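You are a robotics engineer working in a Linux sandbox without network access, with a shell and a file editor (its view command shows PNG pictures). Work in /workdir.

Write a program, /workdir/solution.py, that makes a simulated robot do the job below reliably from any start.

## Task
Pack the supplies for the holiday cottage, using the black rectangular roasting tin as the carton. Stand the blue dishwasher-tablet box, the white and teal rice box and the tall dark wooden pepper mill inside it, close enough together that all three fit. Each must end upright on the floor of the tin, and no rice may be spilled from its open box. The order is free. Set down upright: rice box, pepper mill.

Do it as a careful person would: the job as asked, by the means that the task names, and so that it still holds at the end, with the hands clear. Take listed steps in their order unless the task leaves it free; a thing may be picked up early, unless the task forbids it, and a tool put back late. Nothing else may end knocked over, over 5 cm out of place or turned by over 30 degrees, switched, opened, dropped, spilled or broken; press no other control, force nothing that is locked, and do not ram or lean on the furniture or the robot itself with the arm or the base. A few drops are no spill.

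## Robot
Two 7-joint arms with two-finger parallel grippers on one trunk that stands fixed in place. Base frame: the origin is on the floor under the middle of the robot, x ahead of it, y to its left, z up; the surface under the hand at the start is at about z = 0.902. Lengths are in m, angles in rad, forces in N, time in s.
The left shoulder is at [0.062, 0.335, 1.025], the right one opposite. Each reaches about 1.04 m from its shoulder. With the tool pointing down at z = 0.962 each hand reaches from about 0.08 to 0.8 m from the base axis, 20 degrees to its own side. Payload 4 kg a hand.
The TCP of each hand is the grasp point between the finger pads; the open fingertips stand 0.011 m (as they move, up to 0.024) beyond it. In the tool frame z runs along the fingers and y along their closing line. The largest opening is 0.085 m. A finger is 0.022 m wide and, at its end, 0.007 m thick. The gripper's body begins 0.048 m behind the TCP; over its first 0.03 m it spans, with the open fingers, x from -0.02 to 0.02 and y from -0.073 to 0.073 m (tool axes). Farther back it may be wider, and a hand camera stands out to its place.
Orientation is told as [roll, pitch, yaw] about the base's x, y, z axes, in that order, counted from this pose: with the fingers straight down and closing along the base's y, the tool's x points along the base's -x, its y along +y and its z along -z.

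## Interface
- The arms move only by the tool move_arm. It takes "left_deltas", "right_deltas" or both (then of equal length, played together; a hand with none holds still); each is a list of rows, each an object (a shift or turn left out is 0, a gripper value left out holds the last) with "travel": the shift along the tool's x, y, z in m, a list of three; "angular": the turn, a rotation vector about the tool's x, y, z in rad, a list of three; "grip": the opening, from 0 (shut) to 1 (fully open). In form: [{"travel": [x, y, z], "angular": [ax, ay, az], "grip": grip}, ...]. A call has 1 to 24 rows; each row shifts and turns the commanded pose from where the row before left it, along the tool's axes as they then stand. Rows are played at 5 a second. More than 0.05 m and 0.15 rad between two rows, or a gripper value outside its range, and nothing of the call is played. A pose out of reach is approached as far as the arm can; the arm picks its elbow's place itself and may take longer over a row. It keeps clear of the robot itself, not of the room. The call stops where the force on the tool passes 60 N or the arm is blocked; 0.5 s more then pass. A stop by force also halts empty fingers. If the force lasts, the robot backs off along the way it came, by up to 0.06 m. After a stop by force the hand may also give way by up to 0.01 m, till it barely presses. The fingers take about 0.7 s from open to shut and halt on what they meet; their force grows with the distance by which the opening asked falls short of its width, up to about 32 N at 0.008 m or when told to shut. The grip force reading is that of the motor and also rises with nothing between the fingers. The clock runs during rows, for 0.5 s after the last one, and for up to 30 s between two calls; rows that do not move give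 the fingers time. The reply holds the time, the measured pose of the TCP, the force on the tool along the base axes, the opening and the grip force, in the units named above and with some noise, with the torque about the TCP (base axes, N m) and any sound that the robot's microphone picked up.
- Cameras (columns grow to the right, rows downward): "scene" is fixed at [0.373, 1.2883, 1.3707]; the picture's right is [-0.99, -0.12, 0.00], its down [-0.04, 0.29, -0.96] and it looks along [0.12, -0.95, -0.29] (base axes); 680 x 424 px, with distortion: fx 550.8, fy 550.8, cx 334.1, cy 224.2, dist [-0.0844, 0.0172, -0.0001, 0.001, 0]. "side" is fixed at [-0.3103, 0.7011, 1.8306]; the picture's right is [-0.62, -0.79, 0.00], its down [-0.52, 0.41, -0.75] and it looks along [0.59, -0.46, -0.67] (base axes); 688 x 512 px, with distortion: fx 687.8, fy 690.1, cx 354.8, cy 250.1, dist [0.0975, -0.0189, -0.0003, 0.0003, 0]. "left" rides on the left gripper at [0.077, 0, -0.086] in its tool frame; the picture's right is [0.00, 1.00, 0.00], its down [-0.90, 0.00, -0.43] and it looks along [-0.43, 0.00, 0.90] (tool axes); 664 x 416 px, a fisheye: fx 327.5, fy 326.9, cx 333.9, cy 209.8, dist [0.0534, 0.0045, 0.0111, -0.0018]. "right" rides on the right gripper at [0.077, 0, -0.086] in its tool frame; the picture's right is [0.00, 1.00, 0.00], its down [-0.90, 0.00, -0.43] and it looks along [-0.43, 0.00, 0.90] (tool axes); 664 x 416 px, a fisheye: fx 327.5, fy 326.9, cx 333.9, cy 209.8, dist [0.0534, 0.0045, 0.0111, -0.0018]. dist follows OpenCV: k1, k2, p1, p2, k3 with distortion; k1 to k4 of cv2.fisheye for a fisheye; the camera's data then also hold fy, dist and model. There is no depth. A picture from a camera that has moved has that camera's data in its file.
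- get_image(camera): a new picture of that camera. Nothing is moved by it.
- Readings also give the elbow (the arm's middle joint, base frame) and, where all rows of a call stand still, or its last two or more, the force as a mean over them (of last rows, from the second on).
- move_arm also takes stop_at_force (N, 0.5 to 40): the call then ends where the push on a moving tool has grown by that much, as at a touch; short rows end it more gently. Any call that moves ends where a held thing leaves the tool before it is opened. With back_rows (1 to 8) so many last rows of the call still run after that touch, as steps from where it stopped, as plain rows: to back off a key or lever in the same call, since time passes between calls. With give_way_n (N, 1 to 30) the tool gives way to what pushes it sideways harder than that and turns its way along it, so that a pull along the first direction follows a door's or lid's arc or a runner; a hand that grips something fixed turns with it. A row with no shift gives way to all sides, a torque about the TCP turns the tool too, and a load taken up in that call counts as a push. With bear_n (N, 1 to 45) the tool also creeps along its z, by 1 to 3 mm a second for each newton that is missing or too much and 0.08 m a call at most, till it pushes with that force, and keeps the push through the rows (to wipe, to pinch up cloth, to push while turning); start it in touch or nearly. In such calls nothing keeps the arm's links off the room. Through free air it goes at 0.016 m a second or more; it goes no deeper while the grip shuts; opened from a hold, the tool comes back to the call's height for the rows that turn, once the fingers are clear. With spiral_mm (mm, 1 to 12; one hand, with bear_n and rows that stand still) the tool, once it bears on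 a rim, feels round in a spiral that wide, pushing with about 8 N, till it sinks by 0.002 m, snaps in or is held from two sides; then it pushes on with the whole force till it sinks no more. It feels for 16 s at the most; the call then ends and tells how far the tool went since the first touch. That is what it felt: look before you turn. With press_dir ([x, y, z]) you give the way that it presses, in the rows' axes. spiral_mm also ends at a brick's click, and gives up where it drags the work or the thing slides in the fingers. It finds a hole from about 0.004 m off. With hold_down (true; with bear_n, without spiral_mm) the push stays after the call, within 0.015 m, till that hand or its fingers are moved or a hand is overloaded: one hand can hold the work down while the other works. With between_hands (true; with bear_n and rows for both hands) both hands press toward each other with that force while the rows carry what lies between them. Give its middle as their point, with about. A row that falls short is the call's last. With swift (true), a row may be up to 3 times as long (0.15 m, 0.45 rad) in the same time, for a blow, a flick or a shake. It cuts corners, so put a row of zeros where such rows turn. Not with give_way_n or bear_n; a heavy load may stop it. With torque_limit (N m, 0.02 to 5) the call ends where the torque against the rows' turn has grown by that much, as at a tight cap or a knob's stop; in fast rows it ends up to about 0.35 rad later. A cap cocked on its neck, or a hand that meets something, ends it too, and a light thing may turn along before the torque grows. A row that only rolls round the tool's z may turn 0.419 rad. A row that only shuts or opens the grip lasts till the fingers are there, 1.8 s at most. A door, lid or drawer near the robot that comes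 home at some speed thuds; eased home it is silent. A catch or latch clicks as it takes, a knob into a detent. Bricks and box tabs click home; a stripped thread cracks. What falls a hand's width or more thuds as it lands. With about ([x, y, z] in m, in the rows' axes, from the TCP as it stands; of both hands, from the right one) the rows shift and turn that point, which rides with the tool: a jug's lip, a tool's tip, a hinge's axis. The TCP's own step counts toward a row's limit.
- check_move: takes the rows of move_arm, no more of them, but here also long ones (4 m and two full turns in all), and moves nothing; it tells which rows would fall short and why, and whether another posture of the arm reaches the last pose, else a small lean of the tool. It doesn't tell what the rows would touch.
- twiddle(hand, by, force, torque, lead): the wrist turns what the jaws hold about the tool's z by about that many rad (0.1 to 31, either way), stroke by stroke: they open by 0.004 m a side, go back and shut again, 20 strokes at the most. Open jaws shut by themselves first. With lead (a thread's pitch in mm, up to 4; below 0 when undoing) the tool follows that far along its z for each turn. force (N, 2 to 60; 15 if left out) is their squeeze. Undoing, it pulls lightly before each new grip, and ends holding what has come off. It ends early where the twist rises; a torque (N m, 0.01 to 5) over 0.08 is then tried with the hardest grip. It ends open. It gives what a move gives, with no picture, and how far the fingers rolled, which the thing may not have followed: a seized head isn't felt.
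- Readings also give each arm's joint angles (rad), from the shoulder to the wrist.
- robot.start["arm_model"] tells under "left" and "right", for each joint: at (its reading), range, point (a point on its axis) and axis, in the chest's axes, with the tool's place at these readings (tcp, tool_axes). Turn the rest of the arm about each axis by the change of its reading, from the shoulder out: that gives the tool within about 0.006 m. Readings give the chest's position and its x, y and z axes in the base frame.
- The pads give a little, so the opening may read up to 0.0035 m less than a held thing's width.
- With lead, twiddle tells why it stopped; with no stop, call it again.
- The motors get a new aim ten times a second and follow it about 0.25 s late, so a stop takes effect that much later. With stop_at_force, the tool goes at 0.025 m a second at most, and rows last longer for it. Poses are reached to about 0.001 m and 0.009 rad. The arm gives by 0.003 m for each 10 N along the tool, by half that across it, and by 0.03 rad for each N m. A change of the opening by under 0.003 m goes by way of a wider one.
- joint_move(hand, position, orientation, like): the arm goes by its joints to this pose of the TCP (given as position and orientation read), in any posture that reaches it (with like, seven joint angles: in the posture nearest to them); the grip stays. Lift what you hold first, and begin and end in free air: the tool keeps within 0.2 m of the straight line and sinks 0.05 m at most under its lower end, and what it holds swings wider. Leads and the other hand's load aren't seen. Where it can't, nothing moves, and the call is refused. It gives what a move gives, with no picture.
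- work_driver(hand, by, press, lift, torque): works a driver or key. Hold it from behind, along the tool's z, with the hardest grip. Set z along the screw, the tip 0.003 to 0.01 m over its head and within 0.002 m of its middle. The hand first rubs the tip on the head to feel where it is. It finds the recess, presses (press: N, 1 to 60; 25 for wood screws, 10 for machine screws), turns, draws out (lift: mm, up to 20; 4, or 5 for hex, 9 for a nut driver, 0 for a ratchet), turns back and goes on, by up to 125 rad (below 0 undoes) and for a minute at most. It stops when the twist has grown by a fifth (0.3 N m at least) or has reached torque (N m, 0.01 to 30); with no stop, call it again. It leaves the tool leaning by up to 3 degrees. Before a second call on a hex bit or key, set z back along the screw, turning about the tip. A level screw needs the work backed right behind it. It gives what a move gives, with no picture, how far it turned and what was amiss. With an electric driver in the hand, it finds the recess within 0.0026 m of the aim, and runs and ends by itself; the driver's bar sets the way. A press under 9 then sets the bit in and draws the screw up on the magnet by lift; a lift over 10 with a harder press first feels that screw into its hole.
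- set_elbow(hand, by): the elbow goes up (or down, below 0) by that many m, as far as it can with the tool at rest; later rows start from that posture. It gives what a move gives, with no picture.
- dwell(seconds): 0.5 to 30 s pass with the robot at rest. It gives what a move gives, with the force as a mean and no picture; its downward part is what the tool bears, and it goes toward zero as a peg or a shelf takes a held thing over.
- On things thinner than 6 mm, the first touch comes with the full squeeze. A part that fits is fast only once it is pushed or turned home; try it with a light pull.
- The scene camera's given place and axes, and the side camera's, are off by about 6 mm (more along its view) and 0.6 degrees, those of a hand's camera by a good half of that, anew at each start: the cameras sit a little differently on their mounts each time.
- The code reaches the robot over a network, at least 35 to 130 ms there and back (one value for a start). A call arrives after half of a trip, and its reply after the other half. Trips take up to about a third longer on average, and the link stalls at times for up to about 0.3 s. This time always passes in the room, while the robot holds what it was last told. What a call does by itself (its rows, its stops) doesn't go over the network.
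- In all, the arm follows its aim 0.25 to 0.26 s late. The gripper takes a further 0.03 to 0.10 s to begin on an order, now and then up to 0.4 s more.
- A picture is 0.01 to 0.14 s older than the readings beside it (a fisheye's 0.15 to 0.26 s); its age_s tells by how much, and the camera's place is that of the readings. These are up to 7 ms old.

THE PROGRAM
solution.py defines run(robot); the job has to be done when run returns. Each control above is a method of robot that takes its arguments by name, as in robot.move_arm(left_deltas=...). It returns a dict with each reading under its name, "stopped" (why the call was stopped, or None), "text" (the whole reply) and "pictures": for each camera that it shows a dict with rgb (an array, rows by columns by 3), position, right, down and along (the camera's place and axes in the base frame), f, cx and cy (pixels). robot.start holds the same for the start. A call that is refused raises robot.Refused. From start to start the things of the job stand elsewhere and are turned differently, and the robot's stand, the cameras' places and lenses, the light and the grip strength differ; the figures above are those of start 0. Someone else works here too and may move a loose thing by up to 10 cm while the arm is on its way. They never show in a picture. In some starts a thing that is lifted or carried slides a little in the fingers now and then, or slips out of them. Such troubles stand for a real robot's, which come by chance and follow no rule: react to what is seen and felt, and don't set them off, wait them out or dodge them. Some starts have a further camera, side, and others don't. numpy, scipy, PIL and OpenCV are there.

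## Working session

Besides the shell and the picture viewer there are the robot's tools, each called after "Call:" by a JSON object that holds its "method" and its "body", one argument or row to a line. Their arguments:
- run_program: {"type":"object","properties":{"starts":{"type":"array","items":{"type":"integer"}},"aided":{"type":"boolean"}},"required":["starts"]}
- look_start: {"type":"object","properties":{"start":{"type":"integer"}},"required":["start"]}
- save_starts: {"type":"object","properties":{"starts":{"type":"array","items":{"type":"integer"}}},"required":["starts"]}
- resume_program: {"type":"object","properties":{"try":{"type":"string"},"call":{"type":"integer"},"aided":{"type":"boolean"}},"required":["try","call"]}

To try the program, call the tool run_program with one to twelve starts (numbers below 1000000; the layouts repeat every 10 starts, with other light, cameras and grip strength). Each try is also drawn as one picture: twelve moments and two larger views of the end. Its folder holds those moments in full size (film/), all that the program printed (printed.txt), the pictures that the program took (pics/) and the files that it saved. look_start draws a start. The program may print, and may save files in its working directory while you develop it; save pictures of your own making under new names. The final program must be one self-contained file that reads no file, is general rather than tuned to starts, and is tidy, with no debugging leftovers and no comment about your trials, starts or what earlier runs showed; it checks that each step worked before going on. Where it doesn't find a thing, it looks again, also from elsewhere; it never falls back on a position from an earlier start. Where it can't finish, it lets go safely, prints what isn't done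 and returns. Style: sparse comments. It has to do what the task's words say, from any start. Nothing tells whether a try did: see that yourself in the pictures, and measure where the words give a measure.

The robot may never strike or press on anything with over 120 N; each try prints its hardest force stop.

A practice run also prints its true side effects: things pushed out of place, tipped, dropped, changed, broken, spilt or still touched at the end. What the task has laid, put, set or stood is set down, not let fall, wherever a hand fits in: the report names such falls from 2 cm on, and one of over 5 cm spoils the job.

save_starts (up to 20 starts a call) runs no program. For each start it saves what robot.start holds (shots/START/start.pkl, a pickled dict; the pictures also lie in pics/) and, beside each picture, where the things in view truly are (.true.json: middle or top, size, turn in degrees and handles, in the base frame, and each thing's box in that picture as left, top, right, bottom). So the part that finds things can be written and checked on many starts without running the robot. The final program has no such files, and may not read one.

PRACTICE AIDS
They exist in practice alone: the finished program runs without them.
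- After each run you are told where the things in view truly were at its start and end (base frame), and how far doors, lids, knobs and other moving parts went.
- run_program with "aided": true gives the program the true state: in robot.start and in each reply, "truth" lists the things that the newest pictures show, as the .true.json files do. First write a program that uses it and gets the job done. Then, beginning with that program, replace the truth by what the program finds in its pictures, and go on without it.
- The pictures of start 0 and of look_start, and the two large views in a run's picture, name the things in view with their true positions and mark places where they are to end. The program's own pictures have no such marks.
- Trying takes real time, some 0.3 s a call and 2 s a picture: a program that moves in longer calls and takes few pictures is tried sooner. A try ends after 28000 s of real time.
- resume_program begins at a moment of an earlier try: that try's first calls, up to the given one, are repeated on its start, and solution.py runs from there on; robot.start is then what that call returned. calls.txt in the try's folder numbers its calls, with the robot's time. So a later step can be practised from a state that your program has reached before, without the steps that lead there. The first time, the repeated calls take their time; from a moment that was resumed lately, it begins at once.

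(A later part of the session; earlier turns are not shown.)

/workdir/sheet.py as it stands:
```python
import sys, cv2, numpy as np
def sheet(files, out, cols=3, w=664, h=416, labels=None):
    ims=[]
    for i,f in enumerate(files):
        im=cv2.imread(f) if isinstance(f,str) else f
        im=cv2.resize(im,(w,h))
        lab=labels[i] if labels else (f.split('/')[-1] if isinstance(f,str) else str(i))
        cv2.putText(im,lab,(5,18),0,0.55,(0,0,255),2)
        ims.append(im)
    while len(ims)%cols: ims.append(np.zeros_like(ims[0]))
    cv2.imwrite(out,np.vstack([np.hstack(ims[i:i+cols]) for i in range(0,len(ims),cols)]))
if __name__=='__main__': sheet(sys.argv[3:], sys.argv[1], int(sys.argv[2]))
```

View /workdir/v/a.jpg

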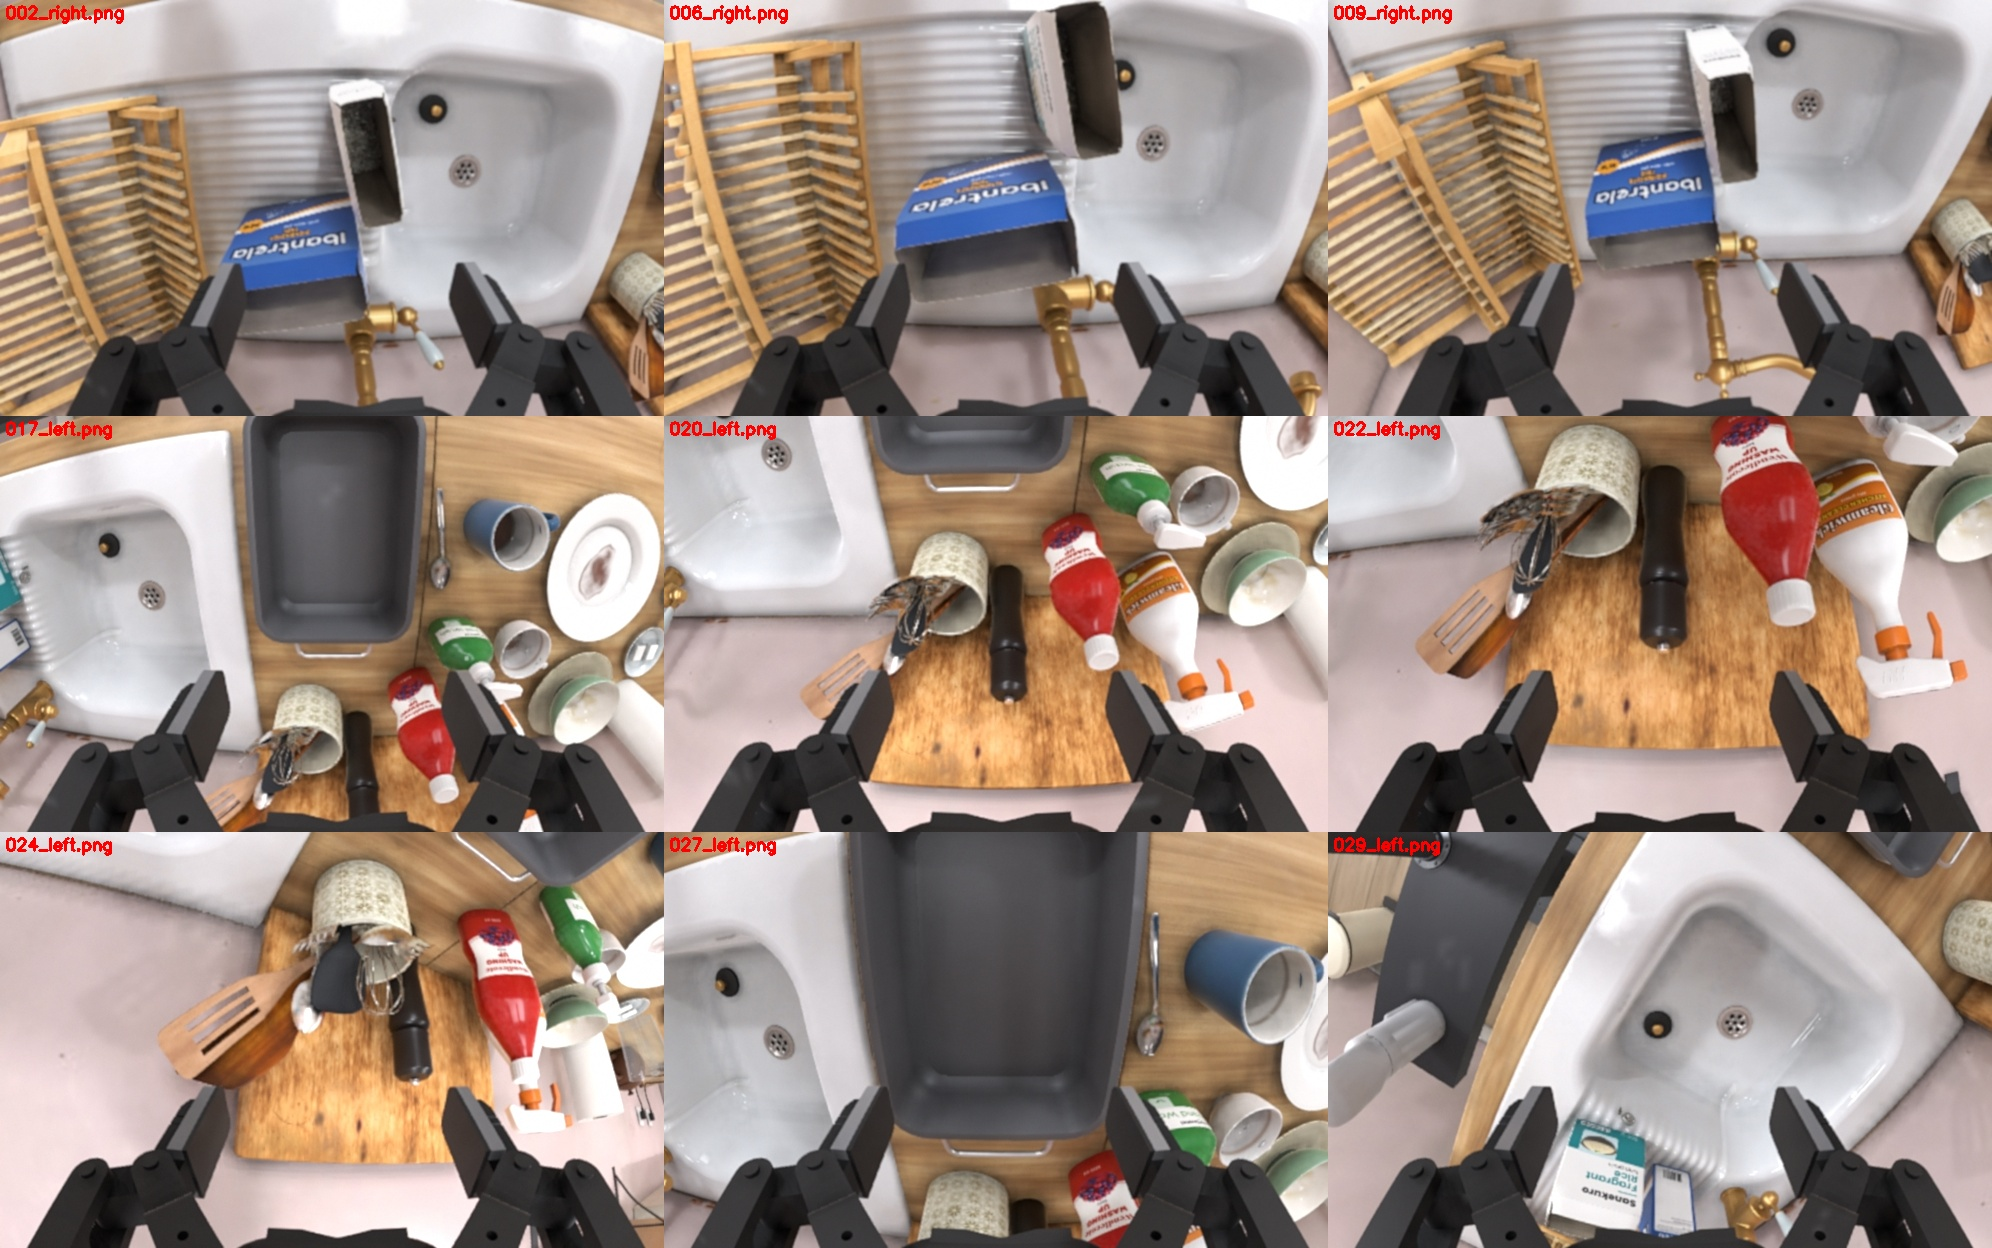

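```bash
cd /workdir; cat > cam.py <<'E'
import json, numpy as np, cv2
def load(path):
    d=json.load(open(path.replace('.png','.json')))
    d={k:(np.array(v) if isinstance(v,list) else v) for k,v in d.items()}
    d['rgb']=cv2.imread(path)[:,:,::-1].copy()
    return d
def proj(c,P):
    Q=(np.asarray(P,float)-c['position'])@np.array([c['right'],c['down'],c['along']]).T
    k=c['dist']
    if c['model']=='fisheye':
        r=np.hypot(Q[...,0],Q[...,1]); t=np.arctan2(r,Q[...,2]); t2=t*t
        s=t*(1+t2*(k[0]+t2*(k[1]+t2*(k[2]+t2*k[3]))))/np.maximum(r,1e-9)
        x,y=Q[...,0]*s,Q[...,1]*s
    else:
        a,b=Q[...,0]/Q[...,2],Q[...,1]/Q[...,2]; r2=a*a+b*b; s=1+r2*(k[0]+r2*(k[1]+r2*k[4]))
        x=a*s+2*k[2]*a*b+k[3]*(r2+2*a*a); y=b*s+k[2]*(r2+2*b*b)+2*k[3]*a*b
    return np.stack([c['cx']+c['f']*x,c['cy']+c['fy']*y],-1)
def plane(c,o,u,v,nu,nv,res,grid=0.05):
    U,V=np.meshgrid(np.arange(nu)*res,np.arange(nv)*res)
    P=np.array(o)+U[...,None]*np.array(u)+V[...,None]*np.array(v)
    m=proj(c,P).astype(np.float32)
    im=cv2.remap(c['rgb'][:,:,::-1].copy(),m[...,0],m[...,1],cv2.INTER_CUBIC)
    if grid:
        g=int(round(grid/res))
        for i in range(0,nu,g):
            for j in range(0,nv,g): cv2.drawMarker(im,(i,j),(0,255,0),cv2.MARKER_CROSS,7)
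        for i in range(0,nu,g): cv2.putText(im,'%.2f'%(P[0,i]@np.abs(u)),(i,12),0,0.4,(0,0,255),1)
        for j in range(0,nv,g): cv2.putText(im,'%.2f'%(P[j,0]@np.abs(v)),(0,j+12),0,0.4,(0,0,255),1)
    return im
E
python3 -c "
from cam import *
P='runs/002_start0/pics/'
a=plane(load(P+'017_left.png'),[0.65,0.55,0.969],[0,-1,0],[-1,0,0],640,900,0.0005)
g=lambda im:(255*(im/255.)**0.6).astype(np.uint8)
b=plane(load(P+'027_left.png'),[0.65,0.55,0.908],[0,-1,0],[-1,0,0],640,900,0.0005)
c=plane(load(P+'022_left.png'),[0.772,0.55,1.25],[0,-1,0],[0,0,-1],560,900,0.0005)
cv2.imwrite('v/a.jpg',np.hstack([g(a),g(b),g(c)]))
a=plane(load(P+'000_right.png'),[0.85,0.45,0.905],[0,-1,0],[-1,0,0],1100,650,0.001)
cv2.imwrite('v/b.jpg',a)
"
```

```text
(no output)
```

View /workdir/v/a.jpg

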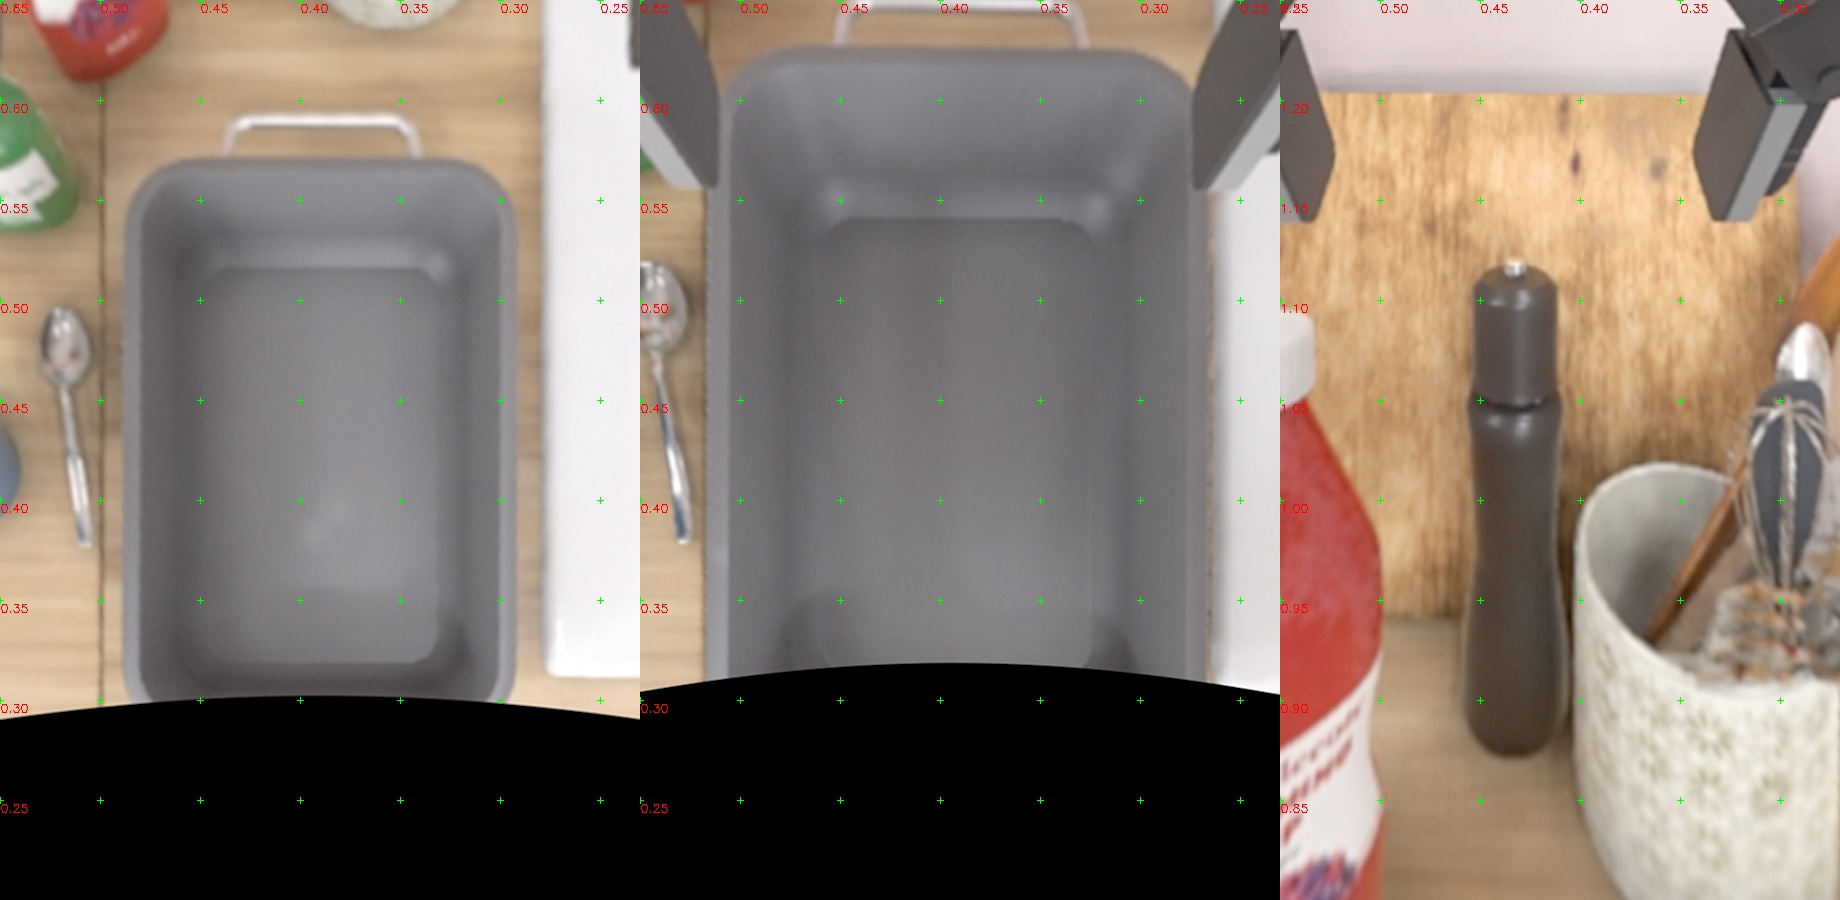

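View /workdir/v/b.jpg

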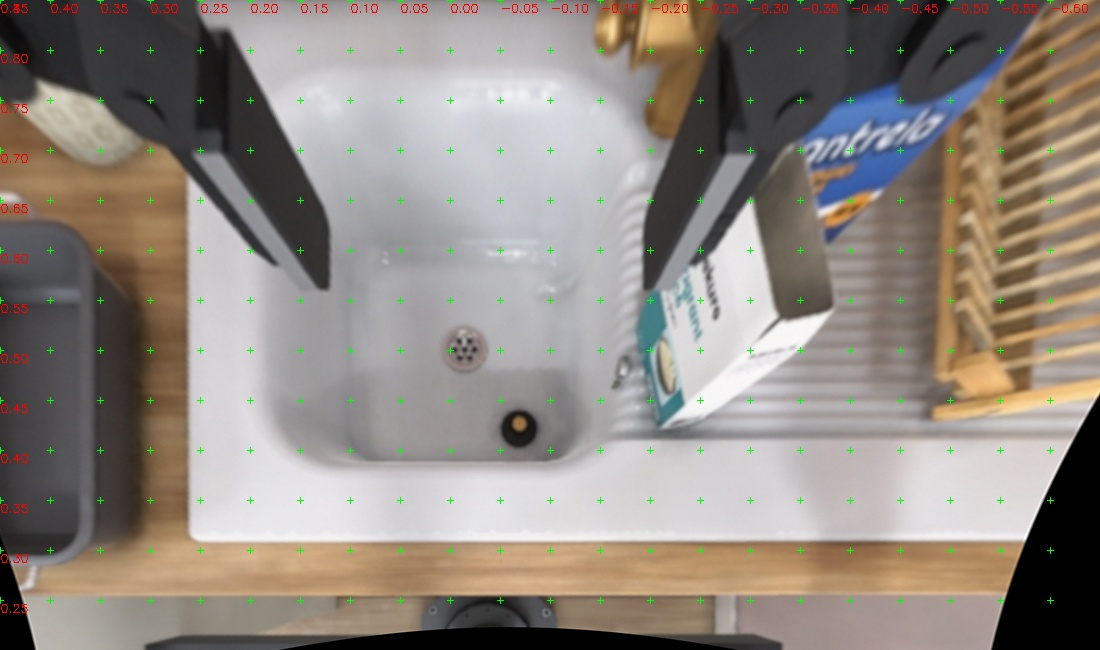

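```bash
cd /workdir; python3 -c "
import pickle, numpy as np
for s in range(20):
    st=pickle.load(open(f'shots/{s}/start.pkl','rb'))
    print(s, st['left_joint angles'], st['right_joint angles'], st['left_opening'])
"
cat > pack.py <<'E'
import numpy as np
from scipy.optimize import differential_evolution
def rect(c,a,l,w):
    u=np.array([np.cos(a),np.sin(a)]);v=np.array([-u[1],u[0]])
    return np.array([c+su*u*l/2+sv*v*w/2 for su,sv in((1,1),(-1,1),(-1,-1),(1,-1))])
def sd(P,c,a,l,w,r=0):
    u=np.array([np.cos(a),np.sin(a)]);v=np.array([-u[1],u[0]])
    q=np.abs(np.stack([(P-c)@u,(P-c)@v],-1))-[l/2-r,w/2-r]
    return np.linalg.norm(np.maximum(q,0),axis=-1)+np.minimum(q.max(-1),0)-r
def edge(R): 
    t=np.linspace(0,1,12,endpoint=False)[:,None]
    return np.vstack([R[i]+(R[(i+1)%4]-R[i])*t for i in range(4)])
def gaps(x):
    T=(x[0:2],x[2],.15,.072);Ri=(x[3:5],x[5],.115,.048);m=x[6:8]
    fl=(np.zeros(2),0,.24,.143,.018)
    g=[-sd(rect(*T),*fl).max(),-sd(rect(*Ri),*fl).max(),-sd(m,*fl)-.027,
       min(sd(edge(rect(*T)),*Ri).min(),sd(edge(rect(*Ri)),*T).min()),sd(m,*T)-.027,sd(m,*Ri)-.027]
    f1=sd(edge(rect(x[0:2],x[2],.034,.072+.034)),*Ri).min(); f2=sd(edge(rect(x[3:5],x[5],.034,.048+.034)),*T).min()
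    return np.array(g+[f1,f2])
def cost(x):
    g=gaps(x); return -min(g[:3].min(),g[3:6].min()/1.3,g[6:].min()+0.002)
if __name__=='__main__':
  for seed in range(8):
    r=differential_evolution(cost,[(-.06,0),(-.04,.04),(-.9,.9),(-.1,.1),(-.05,.05),(-1.6,1.6),(-.1,.1),(-.05,.05)],seed=seed,maxiter=250,popsize=12,tol=1e-4)
    print(round(-r.fun,4),np.round(r.x,4),np.round(gaps(r.x),4))
E
python3 pack.py
```

```text
0 [0.433, 0.293, 0.946, 1.415, -0.237, 1.552, -2.644] [0.698, 0.26, -0.023, 1.061, 0.005, 1.819, 2.423] 0.0851
1 [2.128, -0.529, 1.162, 1.44, 0.51, 1.887, 2.292] [0.534, 0.435, -0.143, 0.993, 0.061, 1.717, 2.487] 0.0851
2 [0.119, 0.049, -0.108, 1.358, 0.005, 1.737, 2.916] [0.731, 0.279, -0.021, 1.326, 0.005, 1.536, 2.389] 0.0853
3 [1.794, -0.258, 0.988, 1.386, 0.229, 1.892, 2.393] [0.756, 0.271, 0.019, 1.337, -0.005, 1.534, 2.405] 0.0852
4 [-0.97, 0.487, -1.803, 1.534, 0.478, 1.71, 2.353] [0.798, 0.419, 0.0, 0.696, 0.0, 2.026, 2.346] 0.0854
5 [0.311, 0.237, 0.813, 1.337, -0.173, 1.637, -2.665] [0.763, 0.326, 0.035, 0.873, -0.012, 1.943, 2.407] 0.0852
6 [-1.131, 0.424, -1.887, 1.419, 0.417, 1.838, 2.473] [0.635, 0.503, -0.072, 0.874, 0.035, 1.765, 2.45] 0.085
7 [1.869, -0.518, 1.29, 1.457, 0.511, 1.806, 2.651] [0.75, 0.286, -0.003, 1.316, 0.002, 1.539, 2.386] 0.085
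8 [0.497, -0.042, 0.031, 1.414, 0.002, 1.77, 2.676] [0.578, 0.401, -0.024, 1.148, 0.009, 1.59, 2.539] 0.0854
9 [1.105, 0.272, 1.639, 1.393, -0.278, 1.761, -2.66] [0.611, 0.208, -0.099, 1.339, 0.019, 1.595, 2.435] 0.0849
10 [-0.949, 0.524, -1.866, 1.487, 0.513, 1.791, 2.306] [0.7, 0.243, -0.003, 1.108, 0.002, 1.792, 2.438] 0.0853
11 [-1.438, -0.253, -1.0, 1.424, -0.222, 1.85, -2.749] [0.661, 0.504, -0.019, 0.867, 0.01, 1.77, 2.464] 0.0855
12 [-1.07, 0.433, -1.878, 1.361, 0.435, 1.888, 2.449] [0.349, 0.393, -0.354, 1.19, 0.134, 1.581, 2.466] 0.0851
13 [0.593, 0.312, 1.19, 1.379, -0.29, 1.639, -2.581] [0.764, 0.304, -0.005, 1.293, 0.002, 1.546, 2.372] 0.0853
14 [-0.209, 0.037, -0.035, 1.421, 0.002, 1.684, -2.967] [0.717, 0.248, -0.003, 1.223, 0.0, 1.67, 2.421] 0.0854
15 [2.138, -0.517, 1.213, 1.482, 0.497, 1.822, 2.302] [0.709, 0.248, -0.016, 1.248, 0.003, 1.646, 2.417] 0.0853
16 [0.597, -0.106, 0.471, 1.478, 0.049, 1.759, 3.023] [0.784, 0.318, 0.003, 1.271, -0.002, 1.552, 2.361] 0.0851
17 [1.911, -0.557, 1.255, 1.442, 0.55, 1.847, 2.599] [0.642, 0.253, -0.105, 1.18, 0.026, 1.71, 2.4] 0.0851
18 [-0.777, 0.3, -1.422, 1.358, 0.3, 1.73, 2.55] [0.545, 0.45, -0.147, 0.932, 0.065, 1.765, 2.478] 0.0851
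19 [1.323, -0.096, 0.775, 1.346, 0.068, 1.862, 2.609] [0.674, 0.286, -0.105, 1.114, 0.03, 1.742, 2.374] 0.0851
0.0039 [-0.0388 -0.0256 -0.021   0.0564  0.0375 -0.0203  0.0769 -0.0396] [0.0039 0.0039 0.0049 0.005  0.0139 0.0256 0.0194 0.0019]
0.0051 [-2.910e-02  3.020e-02  1.500e-03  9.010e-02 -2.000e-04 -1.571e+00
  3.210e-02 -3.940e-02] [0.0051 0.0052 0.0051 0.0201 0.0067 0.0069 0.0781 0.0031]
0.0039 [-0.0386  0.0259  0.0212  0.0566 -0.0371  0.0212  0.0845  0.0228] [0.0039 0.0039 0.0085 0.005  0.021  0.0084 0.0194 0.0019]
0.0051 [-2.9100e-02  3.0300e-02  1.2000e-03  9.0100e-02  5.0000e-04  1.5751e+00
  3.2100e-02 -3.9400e-02] [0.0051 0.0052 0.0051 0.02   0.0067 0.0072 0.0781 0.0032]
0.0051 [-2.9200e-02 -3.0300e-02 -1.3000e-03  9.0100e-02  1.0000e-04  1.5706e+00
  3.1500e-02  3.9400e-02] [0.0051 0.0052 0.0051 0.0202 0.0067 0.0077 0.0782 0.0032]
0.0038 [-0.038  -0.0272 -0.0305  0.057   0.0362 -0.008  -0.0332  0.0407] [0.0038 0.0038 0.0038 0.005  0.005  0.0058 0.0188 0.0018]
0.0051 [-2.9100e-02  3.0300e-02  1.3000e-03  9.0200e-02  4.0000e-04 -1.5685e+00
  3.2000e-02 -3.9400e-02] [0.0051 0.0052 0.0051 0.0201 0.0067 0.0073 0.0781 0.0032]
0.0051 [-2.9200e-02 -3.0300e-02 -1.3000e-03  9.0000e-02  9.0000e-04  1.5747e+00
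  3.0600e-02  3.9400e-02] [0.0051 0.0052 0.0051 0.0201 0.0067 0.0083 0.078  0.0031]
```

```bash
cd /workdir; cat > base.py <<'E'
import numpy as np
from scipy.spatial.transform import Rotation as Rot

DOWN = np.diag([-1.0, 1.0, -1.0])

def axes(heading, lean=0.0, roll=0.0):
    return Rot.from_euler('ZYX', [heading, -lean, roll]).as_matrix() @ np.diag([1.0,-1.0,-1.0])

class Arm:
    def __init__(s, robot, side):
        s.robot, s.side = robot, side
        s.take(robot.start)
    def take(s, r):
        s.r = r
        s.p = np.array(r[s.side+'_position'])
        s.R = Rot.from_euler('xyz', r[s.side+'_orientation']).as_matrix() @ DOWN
        return r
    def rows(s, p, R, step=0.04, turn=0.12, grip=None):
        rv = Rot.from_matrix(s.R.T @ R).as_rotvec()
        d = np.array(p) - s.p
        n = max(1, int(np.ceil(max(np.linalg.norm(d)/step, np.linalg.norm(rv)/turn))))
        out=[]
        for i in range(n):
            Ri = s.R @ Rot.from_rotvec(rv*i/n).as_matrix()
            row={'travel': (Ri.T @ d/n).tolist(), 'angular': (rv/n).tolist()}
            if grip is not None: row['grip']=grip
            out.append(row)
        return out+[{'travel':[0,0,0]}]*2
    def go(s, p, R=None, step=0.04, turn=0.12, grip=None, **kw):
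        R = s.R if R is None else R
        rows = s.rows(p, R, step, turn, grip)
        for i in range(0, len(rows), 24):
            r = s.take(s.robot.move_arm(**{s.side+'_deltas': rows[i:i+24]}, **kw))
            if r['stopped']: break
        print(s.side, 'go', np.round(p,3), '->', s.p, 'rot err %.3f'%np.linalg.norm(Rot.from_matrix(s.R.T@R).as_rotvec()), r['stopped'], r[s.side+'_joint angles'], 't', r['t'], r[s.side+'_ft_force'])
        return r
    def jm(s,p,R,like):
        r=s.take(s.robot.joint_move(hand=s.side,position=list(p),orientation=Rot.from_matrix(R@DOWN).as_euler('xyz').tolist(),like=like))
        print(s.side,'jm',p,s.p,r['stopped'],r[s.side+'_joint angles'],r['t'])
E
cat base.py > solution.py; cat >> solution.py <<'E'

def run(robot):
    L, Rr = Arm(robot,'left'), Arm(robot,'right')
    Rr.go([Rr.p[0],Rr.p[1],1.22]); L.go([L.p[0],L.p[1],1.22])
    Rr.jm([0.52,-0.28,1.27], axes(0,0.44), [0.1,0.1,0,1.1,0,1.4,0])
    L.jm([0.47,0.39,1.27], axes(0,0.44), [-0.1,0.1,0,1.1,0,1.4,0])
    robot.dwell(seconds=0.5)
    robot.get_image(camera='right'); robot.get_image(camera='left')
    L.go([0.6,0.42,1.27],axes(0,0.9)); robot.get_image(camera='left')
    L.go([0.43,0.39,1.15],axes(0,0),grip=0)
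    for x,y in [(0.43,0.39),(0.43,0.448),(0.43,0.453),(0.43,0.458),(0.43,0.463),(0.43,0.468),(0.534,0.39),(0.539,0.39),(0.544,0.39),(0.549,0.39)]:
        L.go([x,y,1.0]); L.go([x,y,0.975]); r=L.go([x,y,0.91],step=0.004,stop_at_force=2); print('TIN',L.p,r['left_ft_force']); L.go([x,y,1.0])
    L.go([0.43,0.39,1.2])
    Rr.go([0.36,-0.1,1.25],axes(0,0.2)); robot.get_image(camera='right')
    Rr.go([0.36,-0.05,1.1],axes(np.pi/2,0),grip=0)
    for x,y in [(0.28,-0.05),(0.305,-0.05),(0.315,-0.05),(0.33,-0.05),(0.35,-0.05),(0.37,-0.05),(0.38,-0.05),(0.39,-0.05),(0.40,-0.05),(0.35,-0.12),(0.39,-0.12),(0.40,-0.12),(0.41,-0.12),(0.35,-0.32),(0.40,-0.32),(0.41,-0.32),(0.42,-0.32)]:
        if y<-0.3 and Rr.p[1]>-0.3:
            Rr.go([0.3,-0.12,1.0]); Rr.go([0.3,-0.32,1.0])
        Rr.go([x,y,0.955]); r=Rr.go([x,y,0.91],step=0.004,stop_at_force=2); print('LEDGE',Rr.p,r['right_ft_force']); Rr.go([x,y,0.955])
E
```

```text
(no output)
```

Call:
{"method": "run_program", "body": {
  "starts": [10]
}}

```text
start 10: the program ran to its end; ended at 179 s after 107 calls; force stops 0; side effects: none; picture: runs/003_start10/film.png
truly, at the start (base frame, m): dishwasher tablet box middle [0.613, -0.297, 0.992], turned 101.0 degrees; roasting tin top [0.43, 0.39, 0.908], turned 0.0 degrees; fragrant rice box middle [0.478, -0.226, 0.989], turned 12.0 degrees; pepper mill middle [0.772, 0.431, 0.981], turned -90.0 degrees; roasting tin middle [0.43, 0.39, 0.936], turned 0.0 degrees; table spoon middle [0.701, 0.343, 0.99], turned 129.0 degrees; small whisk middle [0.701, 0.332, 1.004], turned -69.0 degrees; tap spout middle [0.714, -0.16, 1.16], turned to -0.0 degrees (shut 0.0, open 40.0); teaspoon middle [0.45, 0.535, 0.911], turned 5.0 degrees; bowl scraper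 middle [0.726, 0.318, 0.997], turned -64.0 degrees; soap dispenser pump middle [0.59, 0.58, 1.062], slid to -0.0 (shut 0.0, open 0.013); fork middle [0.716, 0.368, 0.984], turned -38.0 degrees; washing-up liquid cap middle [0.685, 0.515, 1.12], turned -55.0 degrees; mug middle [0.42, 0.62, 0.951], turned 110.0 degrees; dishwasher tablet middle [0.604, -0.251, 0.928], turned 101.0 degrees; slim spoon middle [0.747, 0.304, 1.004], turned 104.0 degrees
truly, at the end (base frame, m): dishwasher tablet box middle [0.613, -0.297, 0.992], turned 101.0 degrees; roasting tin top [0.43, 0.394, 0.908], turned 0.0 degrees; fragrant rice box middle [0.491, -0.224, 0.988], turned 11.0 degrees; pepper mill middle [0.772, 0.431, 0.981], turned -90.0 degrees; dishwasher tablet middle [0.61, -0.282, 0.928], turned 101.0 degrees; dishwasher tablet middle [0.604, -0.251, 0.928], turned 101.0 degrees; cup shelf middle [0.629, -0.468, 0.965], turned to -0.0 degrees (shut 85.0, open 0.0); roasting tin middle [0.43, 0.394, 0.936], turned 0.0 degrees; soap dispenser pump middle [0.59, 0.58, 1.062], slid to -0.0 (shut 0.0, open 0.013); washing-up liquid cap middle [0.685, 0.515, 1.12], turned -55.0 degrees; small whisk middle [0.701, 0.332, 1.004], turned -69.0 degrees; table spoon middle [0.701, 0.343, 0.99], turned 129.0 degrees; sink plug middle [0.475, -0.08, 0.751], turned -90.0 degrees; teaspoon middle [0.45, 0.535, 0.911], turned 5.0 degrees; mug middle [0.42, 0.62, 0.951], turned 110.0 degrees; soap dispenser middle [0.59, 0.57, 0.972], turned -90.0 degrees
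truly, parts that move: tap spout turns from 0 (shut) to 40 (open) degrees: -0 at the start, -0 to -0 on the way, -0 at the end; soap dispenser pump slides from 0 (shut) to 13 (open) mm: -0 at the start, -0 to -0 on the way, -0 at the end; tap lever turns from 0 (shut) to 30 (open) degrees: 0 at the start, 0 to 0 on the way, 0 at the end; cup shelf turns from 85 (shut) to 0 (open) degrees: -0 at the start, -0 to -0 on the way, -0 at the end; tap heat collar turns from 0 (shut) to 70 (open) degrees: 0 at the start, 0 to 0 on the way, 0 at the end; dish rack wing turns from 72 (shut) to 0 (open) degrees: -0 at the start, -0 to -0 on the way, -0 at the end; pepper mill head turns from 0 (shut) to 360 (open) degrees: -0 at the start, -0 to -0 on the way, -0 at the end
91] -> [ 0.3508 -0.3193  0.936 ] rot err 0.002 stopped in row 7 (right hand): the force on the tool changed by as much as was asked; the commanded pose now lies on the row's line, as far along as the tool got [0.08, 0.112, 0.054, 2.138, -0.007, 0.894, 1.548] t 164.9 [-0.2, 0.3, 0.7]
LEDGE [ 0.3508 -0.3193  0.936 ] [-0.2, 0.3, 0.7]
right go [ 0.35  -0.32   0.955] -> [ 0.3496 -0.3195  0.9551] rot err 0.002 None [0.082, 0.075, 0.052, 2.105, -0.003, 0.963, 1.545] t 166.1 [-0.5, -0.2, 0.0]
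right go [ 0.4   -0.32   0.955] -> [ 0.4    -0.3202  0.9542] rot err 0.000 None [0.073, 0.187, 0.056, 1.97, -0.012, 0.986, 1.56] t 167.4 [0.0, -1.5, -0.2]
right go [ 0.4  -0.32  0.91] -> [ 0.4001 -0.3202  0.9358] rot err 0.002 stopped in row 7 (right hand): the force on the tool changed by as much as was asked; the commanded pose now lies on the row's line, as far along as the tool got [0.07, 0.216, 0.052, 2.005, -0.014, 0.923, 1.562] t 169.4 [-0.9, -0.1, 0.0]
LEDGE [ 0.4001 -0.3202  0.9358] [-0.9, -0.1, 0.0]
right go [ 0.4   -0.32   0.955] -> [ 0.4008 -0.3193  0.9551] rot err 0.003 None [0.072, 0.188, 0.051, 1.967, -0.01, 0.988, 1.557] t 170.6 [0.4, -0.2, -0.2]
right go [ 0.41  -0.32   0.955] -> [ 0.4095 -0.32    0.9543] rot err 0.002 None [0.068, 0.208, 0.052, 1.944, -0.012, 0.991, 1.562] t 171.7 [-0.1, 0.0, 0.6]
right go [ 0.41 -0.32  0.91] -> [ 0.4096 -0.3199  0.9359] rot err 0.002 stopped in row 7 (right hand): the force on the tool changed by as much as was asked; the commanded pose now lies on the row's line, as far along as the tool got [0.066, 0.236, 0.049, 1.977, -0.014, 0.93, 1.562] t 173.7 [-0.8, 0.1, 0.6]
LEDGE [ 0.4096 -0.3199  0.9359] [-0.8, 0.1, 0.6]
right go [ 0.41  -0.32   0.955] -> [ 0.4092 -0.3201  0.9552] rot err 0.002 None [0.065, 0.206, 0.047, 1.943, -0.01, 0.995, 1.559] t 174.9 [-1.0, 0.5, -0.4]
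right go [ 0.42  -0.32   0.955] -> [ 0.4206 -0.3203  0.9553] rot err 0.003 None [0.063, 0.23, 0.047, 1.911, -0.014, 1.002, 1.564] t 176.0 [-0.1, -0.4, 0.6]
right go [ 0.42 -0.32  0.91] -> [ 0.4204 -0.3199  0.9345] rot err 0.004 stopped in row 7 (right hand): the force on the tool changed by as much as was asked; the commanded pose now lies on the row's line, as far along as the tool got [0.056, 0.258, 0.044, 1.951, -0.017, 0.932, 1.567] t 178.0 [-0.2, 0.3, 0.6]
LEDGE [ 0.4204 -0.3199  0.9345] [-0.2, 0.3, 0.6]
right go [ 0.42  -0.32   0.955] -> [ 0.42   -0.3201  0.9554] rot err 0.004 None [0.059, 0.229, 0.042, 1.913, -0.01, 1.002, 1.56] t 179.2 [1.0, 0.6, -0.3]
```

```bash
cd /workdir; f=runs/003_start10/printed.txt; head -6 $f | cut -c1-220; grep -E "^TIN|^LEDGE" $f; grep -n "stopped" $f | cut -c1-130 | sed -n '1,40p' | awk '{print $1,$2,$4,$5,$6,$7,$14,$15,$16,$17,$18}' | head -0; P=runs/003_start10/pics; ls $P | grep png; python3 sheet.py v/a.jpg 2 $(ls $P/*.png | grep -v 000_)
```

```text
right go [ 0.37  -0.066  1.22 ] -> [ 0.3692 -0.0657  1.2197] rot err 0.000 None [0.7, 0.26, -0.007, 0.995, 0.002, 1.887, 2.436] t 1.3 [-0.7, 0.0, -0.4]
left go [0.369 0.274 1.22 ] -> [0.3693 0.2725 1.2199] rot err 0.000 None [-0.88, 0.452, -1.808, 1.246, 0.478, 1.965, 2.384] t 2.6 [-0.2, -0.5, 0.1]
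right jm [0.52, -0.28, 1.27] [ 0.5197 -0.2798  1.2701] None [0.337, 0.079, 0.218, 1.152, 0.035, 1.475, -0.117] 10.8
left jm [0.47, 0.39, 1.27] [0.4705 0.39   1.2698] None [-0.346, -0.024, -0.124, 1.257, -0.098, 1.478, 0.209] 17.8
left go [0.6  0.42 1.27] -> [0.5993 0.4192 1.2691] rot err 0.003 None [-0.368, -0.007, -0.072, 1.525, -0.332, 0.775, 0.426] t 20.7 [0.2, -0.1, -0.6]
left go [0.43 0.39 1.15] -> [0.4299 0.3917 1.1513] rot err 0.005 None [-0.26, 0.15, -0.117, 1.358, 0.021, 1.634, 0.15] t 23.4 [0.1, -0.5, 0.4]
TIN [0.4304 0.3908 0.9319] [0.7, 0.1, 1.2]
TIN [0.4301 0.4476 0.9437] [-0.8, -0.2, 0.6]
TIN [0.4291 0.4527 0.9482] [1.1, -0.8, 0.1]
TIN [0.4299 0.4576 0.9506] [-0.1, 0.5, 0.7]
TIN [0.43   0.462  0.9526] [0.1, -1.1, 0.7]
TIN [0.4298 0.4683 0.9696] [-0.8, 0.2, 0.1]
TIN [0.5342 0.391  0.932 ] [-0.4, 0.0, 1.3]
TIN [0.539  0.3897 0.9318] [-0.8, 0.0, 0.1]
TIN [0.5438 0.3898 0.9319] [0.2, -0.3, 1.0]
TIN [0.5487 0.3908 0.9467] [-1.2, -0.3, 2.0]
LEDGE [ 0.2805 -0.05    0.9282] [-0.2, 0.1, 0.5]
LEDGE [ 0.3053 -0.0498  0.9358] [0.2, -0.7, 0.4]
LEDGE [ 0.3145 -0.0492  0.9358] [-0.3, 0.0, 0.8]
LEDGE [ 0.3307 -0.0496  0.9359] [-0.2, -0.7, 0.2]
LEDGE [ 0.3499 -0.0494  0.9361] [-0.6, 0.0, 1.0]
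LEDGE [ 0.3698 -0.0495  0.9359] [-0.5, 0.9, 0.8]
LEDGE [ 0.3807 -0.0503  0.9358] [-0.5, 0.2, 0.0]
LEDGE [ 0.3913 -0.0501  0.9232] [1.5, 0.2, 0.3]
LEDGE [ 0.4    -0.0497  0.9103] [0.5, 0.5, 0.5]
LEDGE [ 0.3503 -0.1196  0.9358] [0.1, 0.1, 1.2]
LEDGE [ 0.391  -0.1192  0.9328] [0.3, -0.1, -0.1]
LEDGE [ 0.4009 -0.1192  0.9202] [0.3, 0.0, -0.2]
LEDGE [ 0.4105 -0.1188  0.9107] [0.2, -0.1, 0.5]
LEDGE [ 0.3508 -0.3193  0.936 ] [-0.2, 0.3, 0.7]
LEDGE [ 0.4001 -0.3202  0.9358] [-0.9, -0.1, 0.0]
LEDGE [ 0.4096 -0.3199  0.9359] [-0.8, 0.1, 0.6]
LEDGE [ 0.4204 -0.3199  0.9345] [-0.2, 0.3, 0.6]
000_left.png
000_right.png
000_scene.png
000_side.png
008_right.png
009_left.png
011_left.png
067_right.png
```

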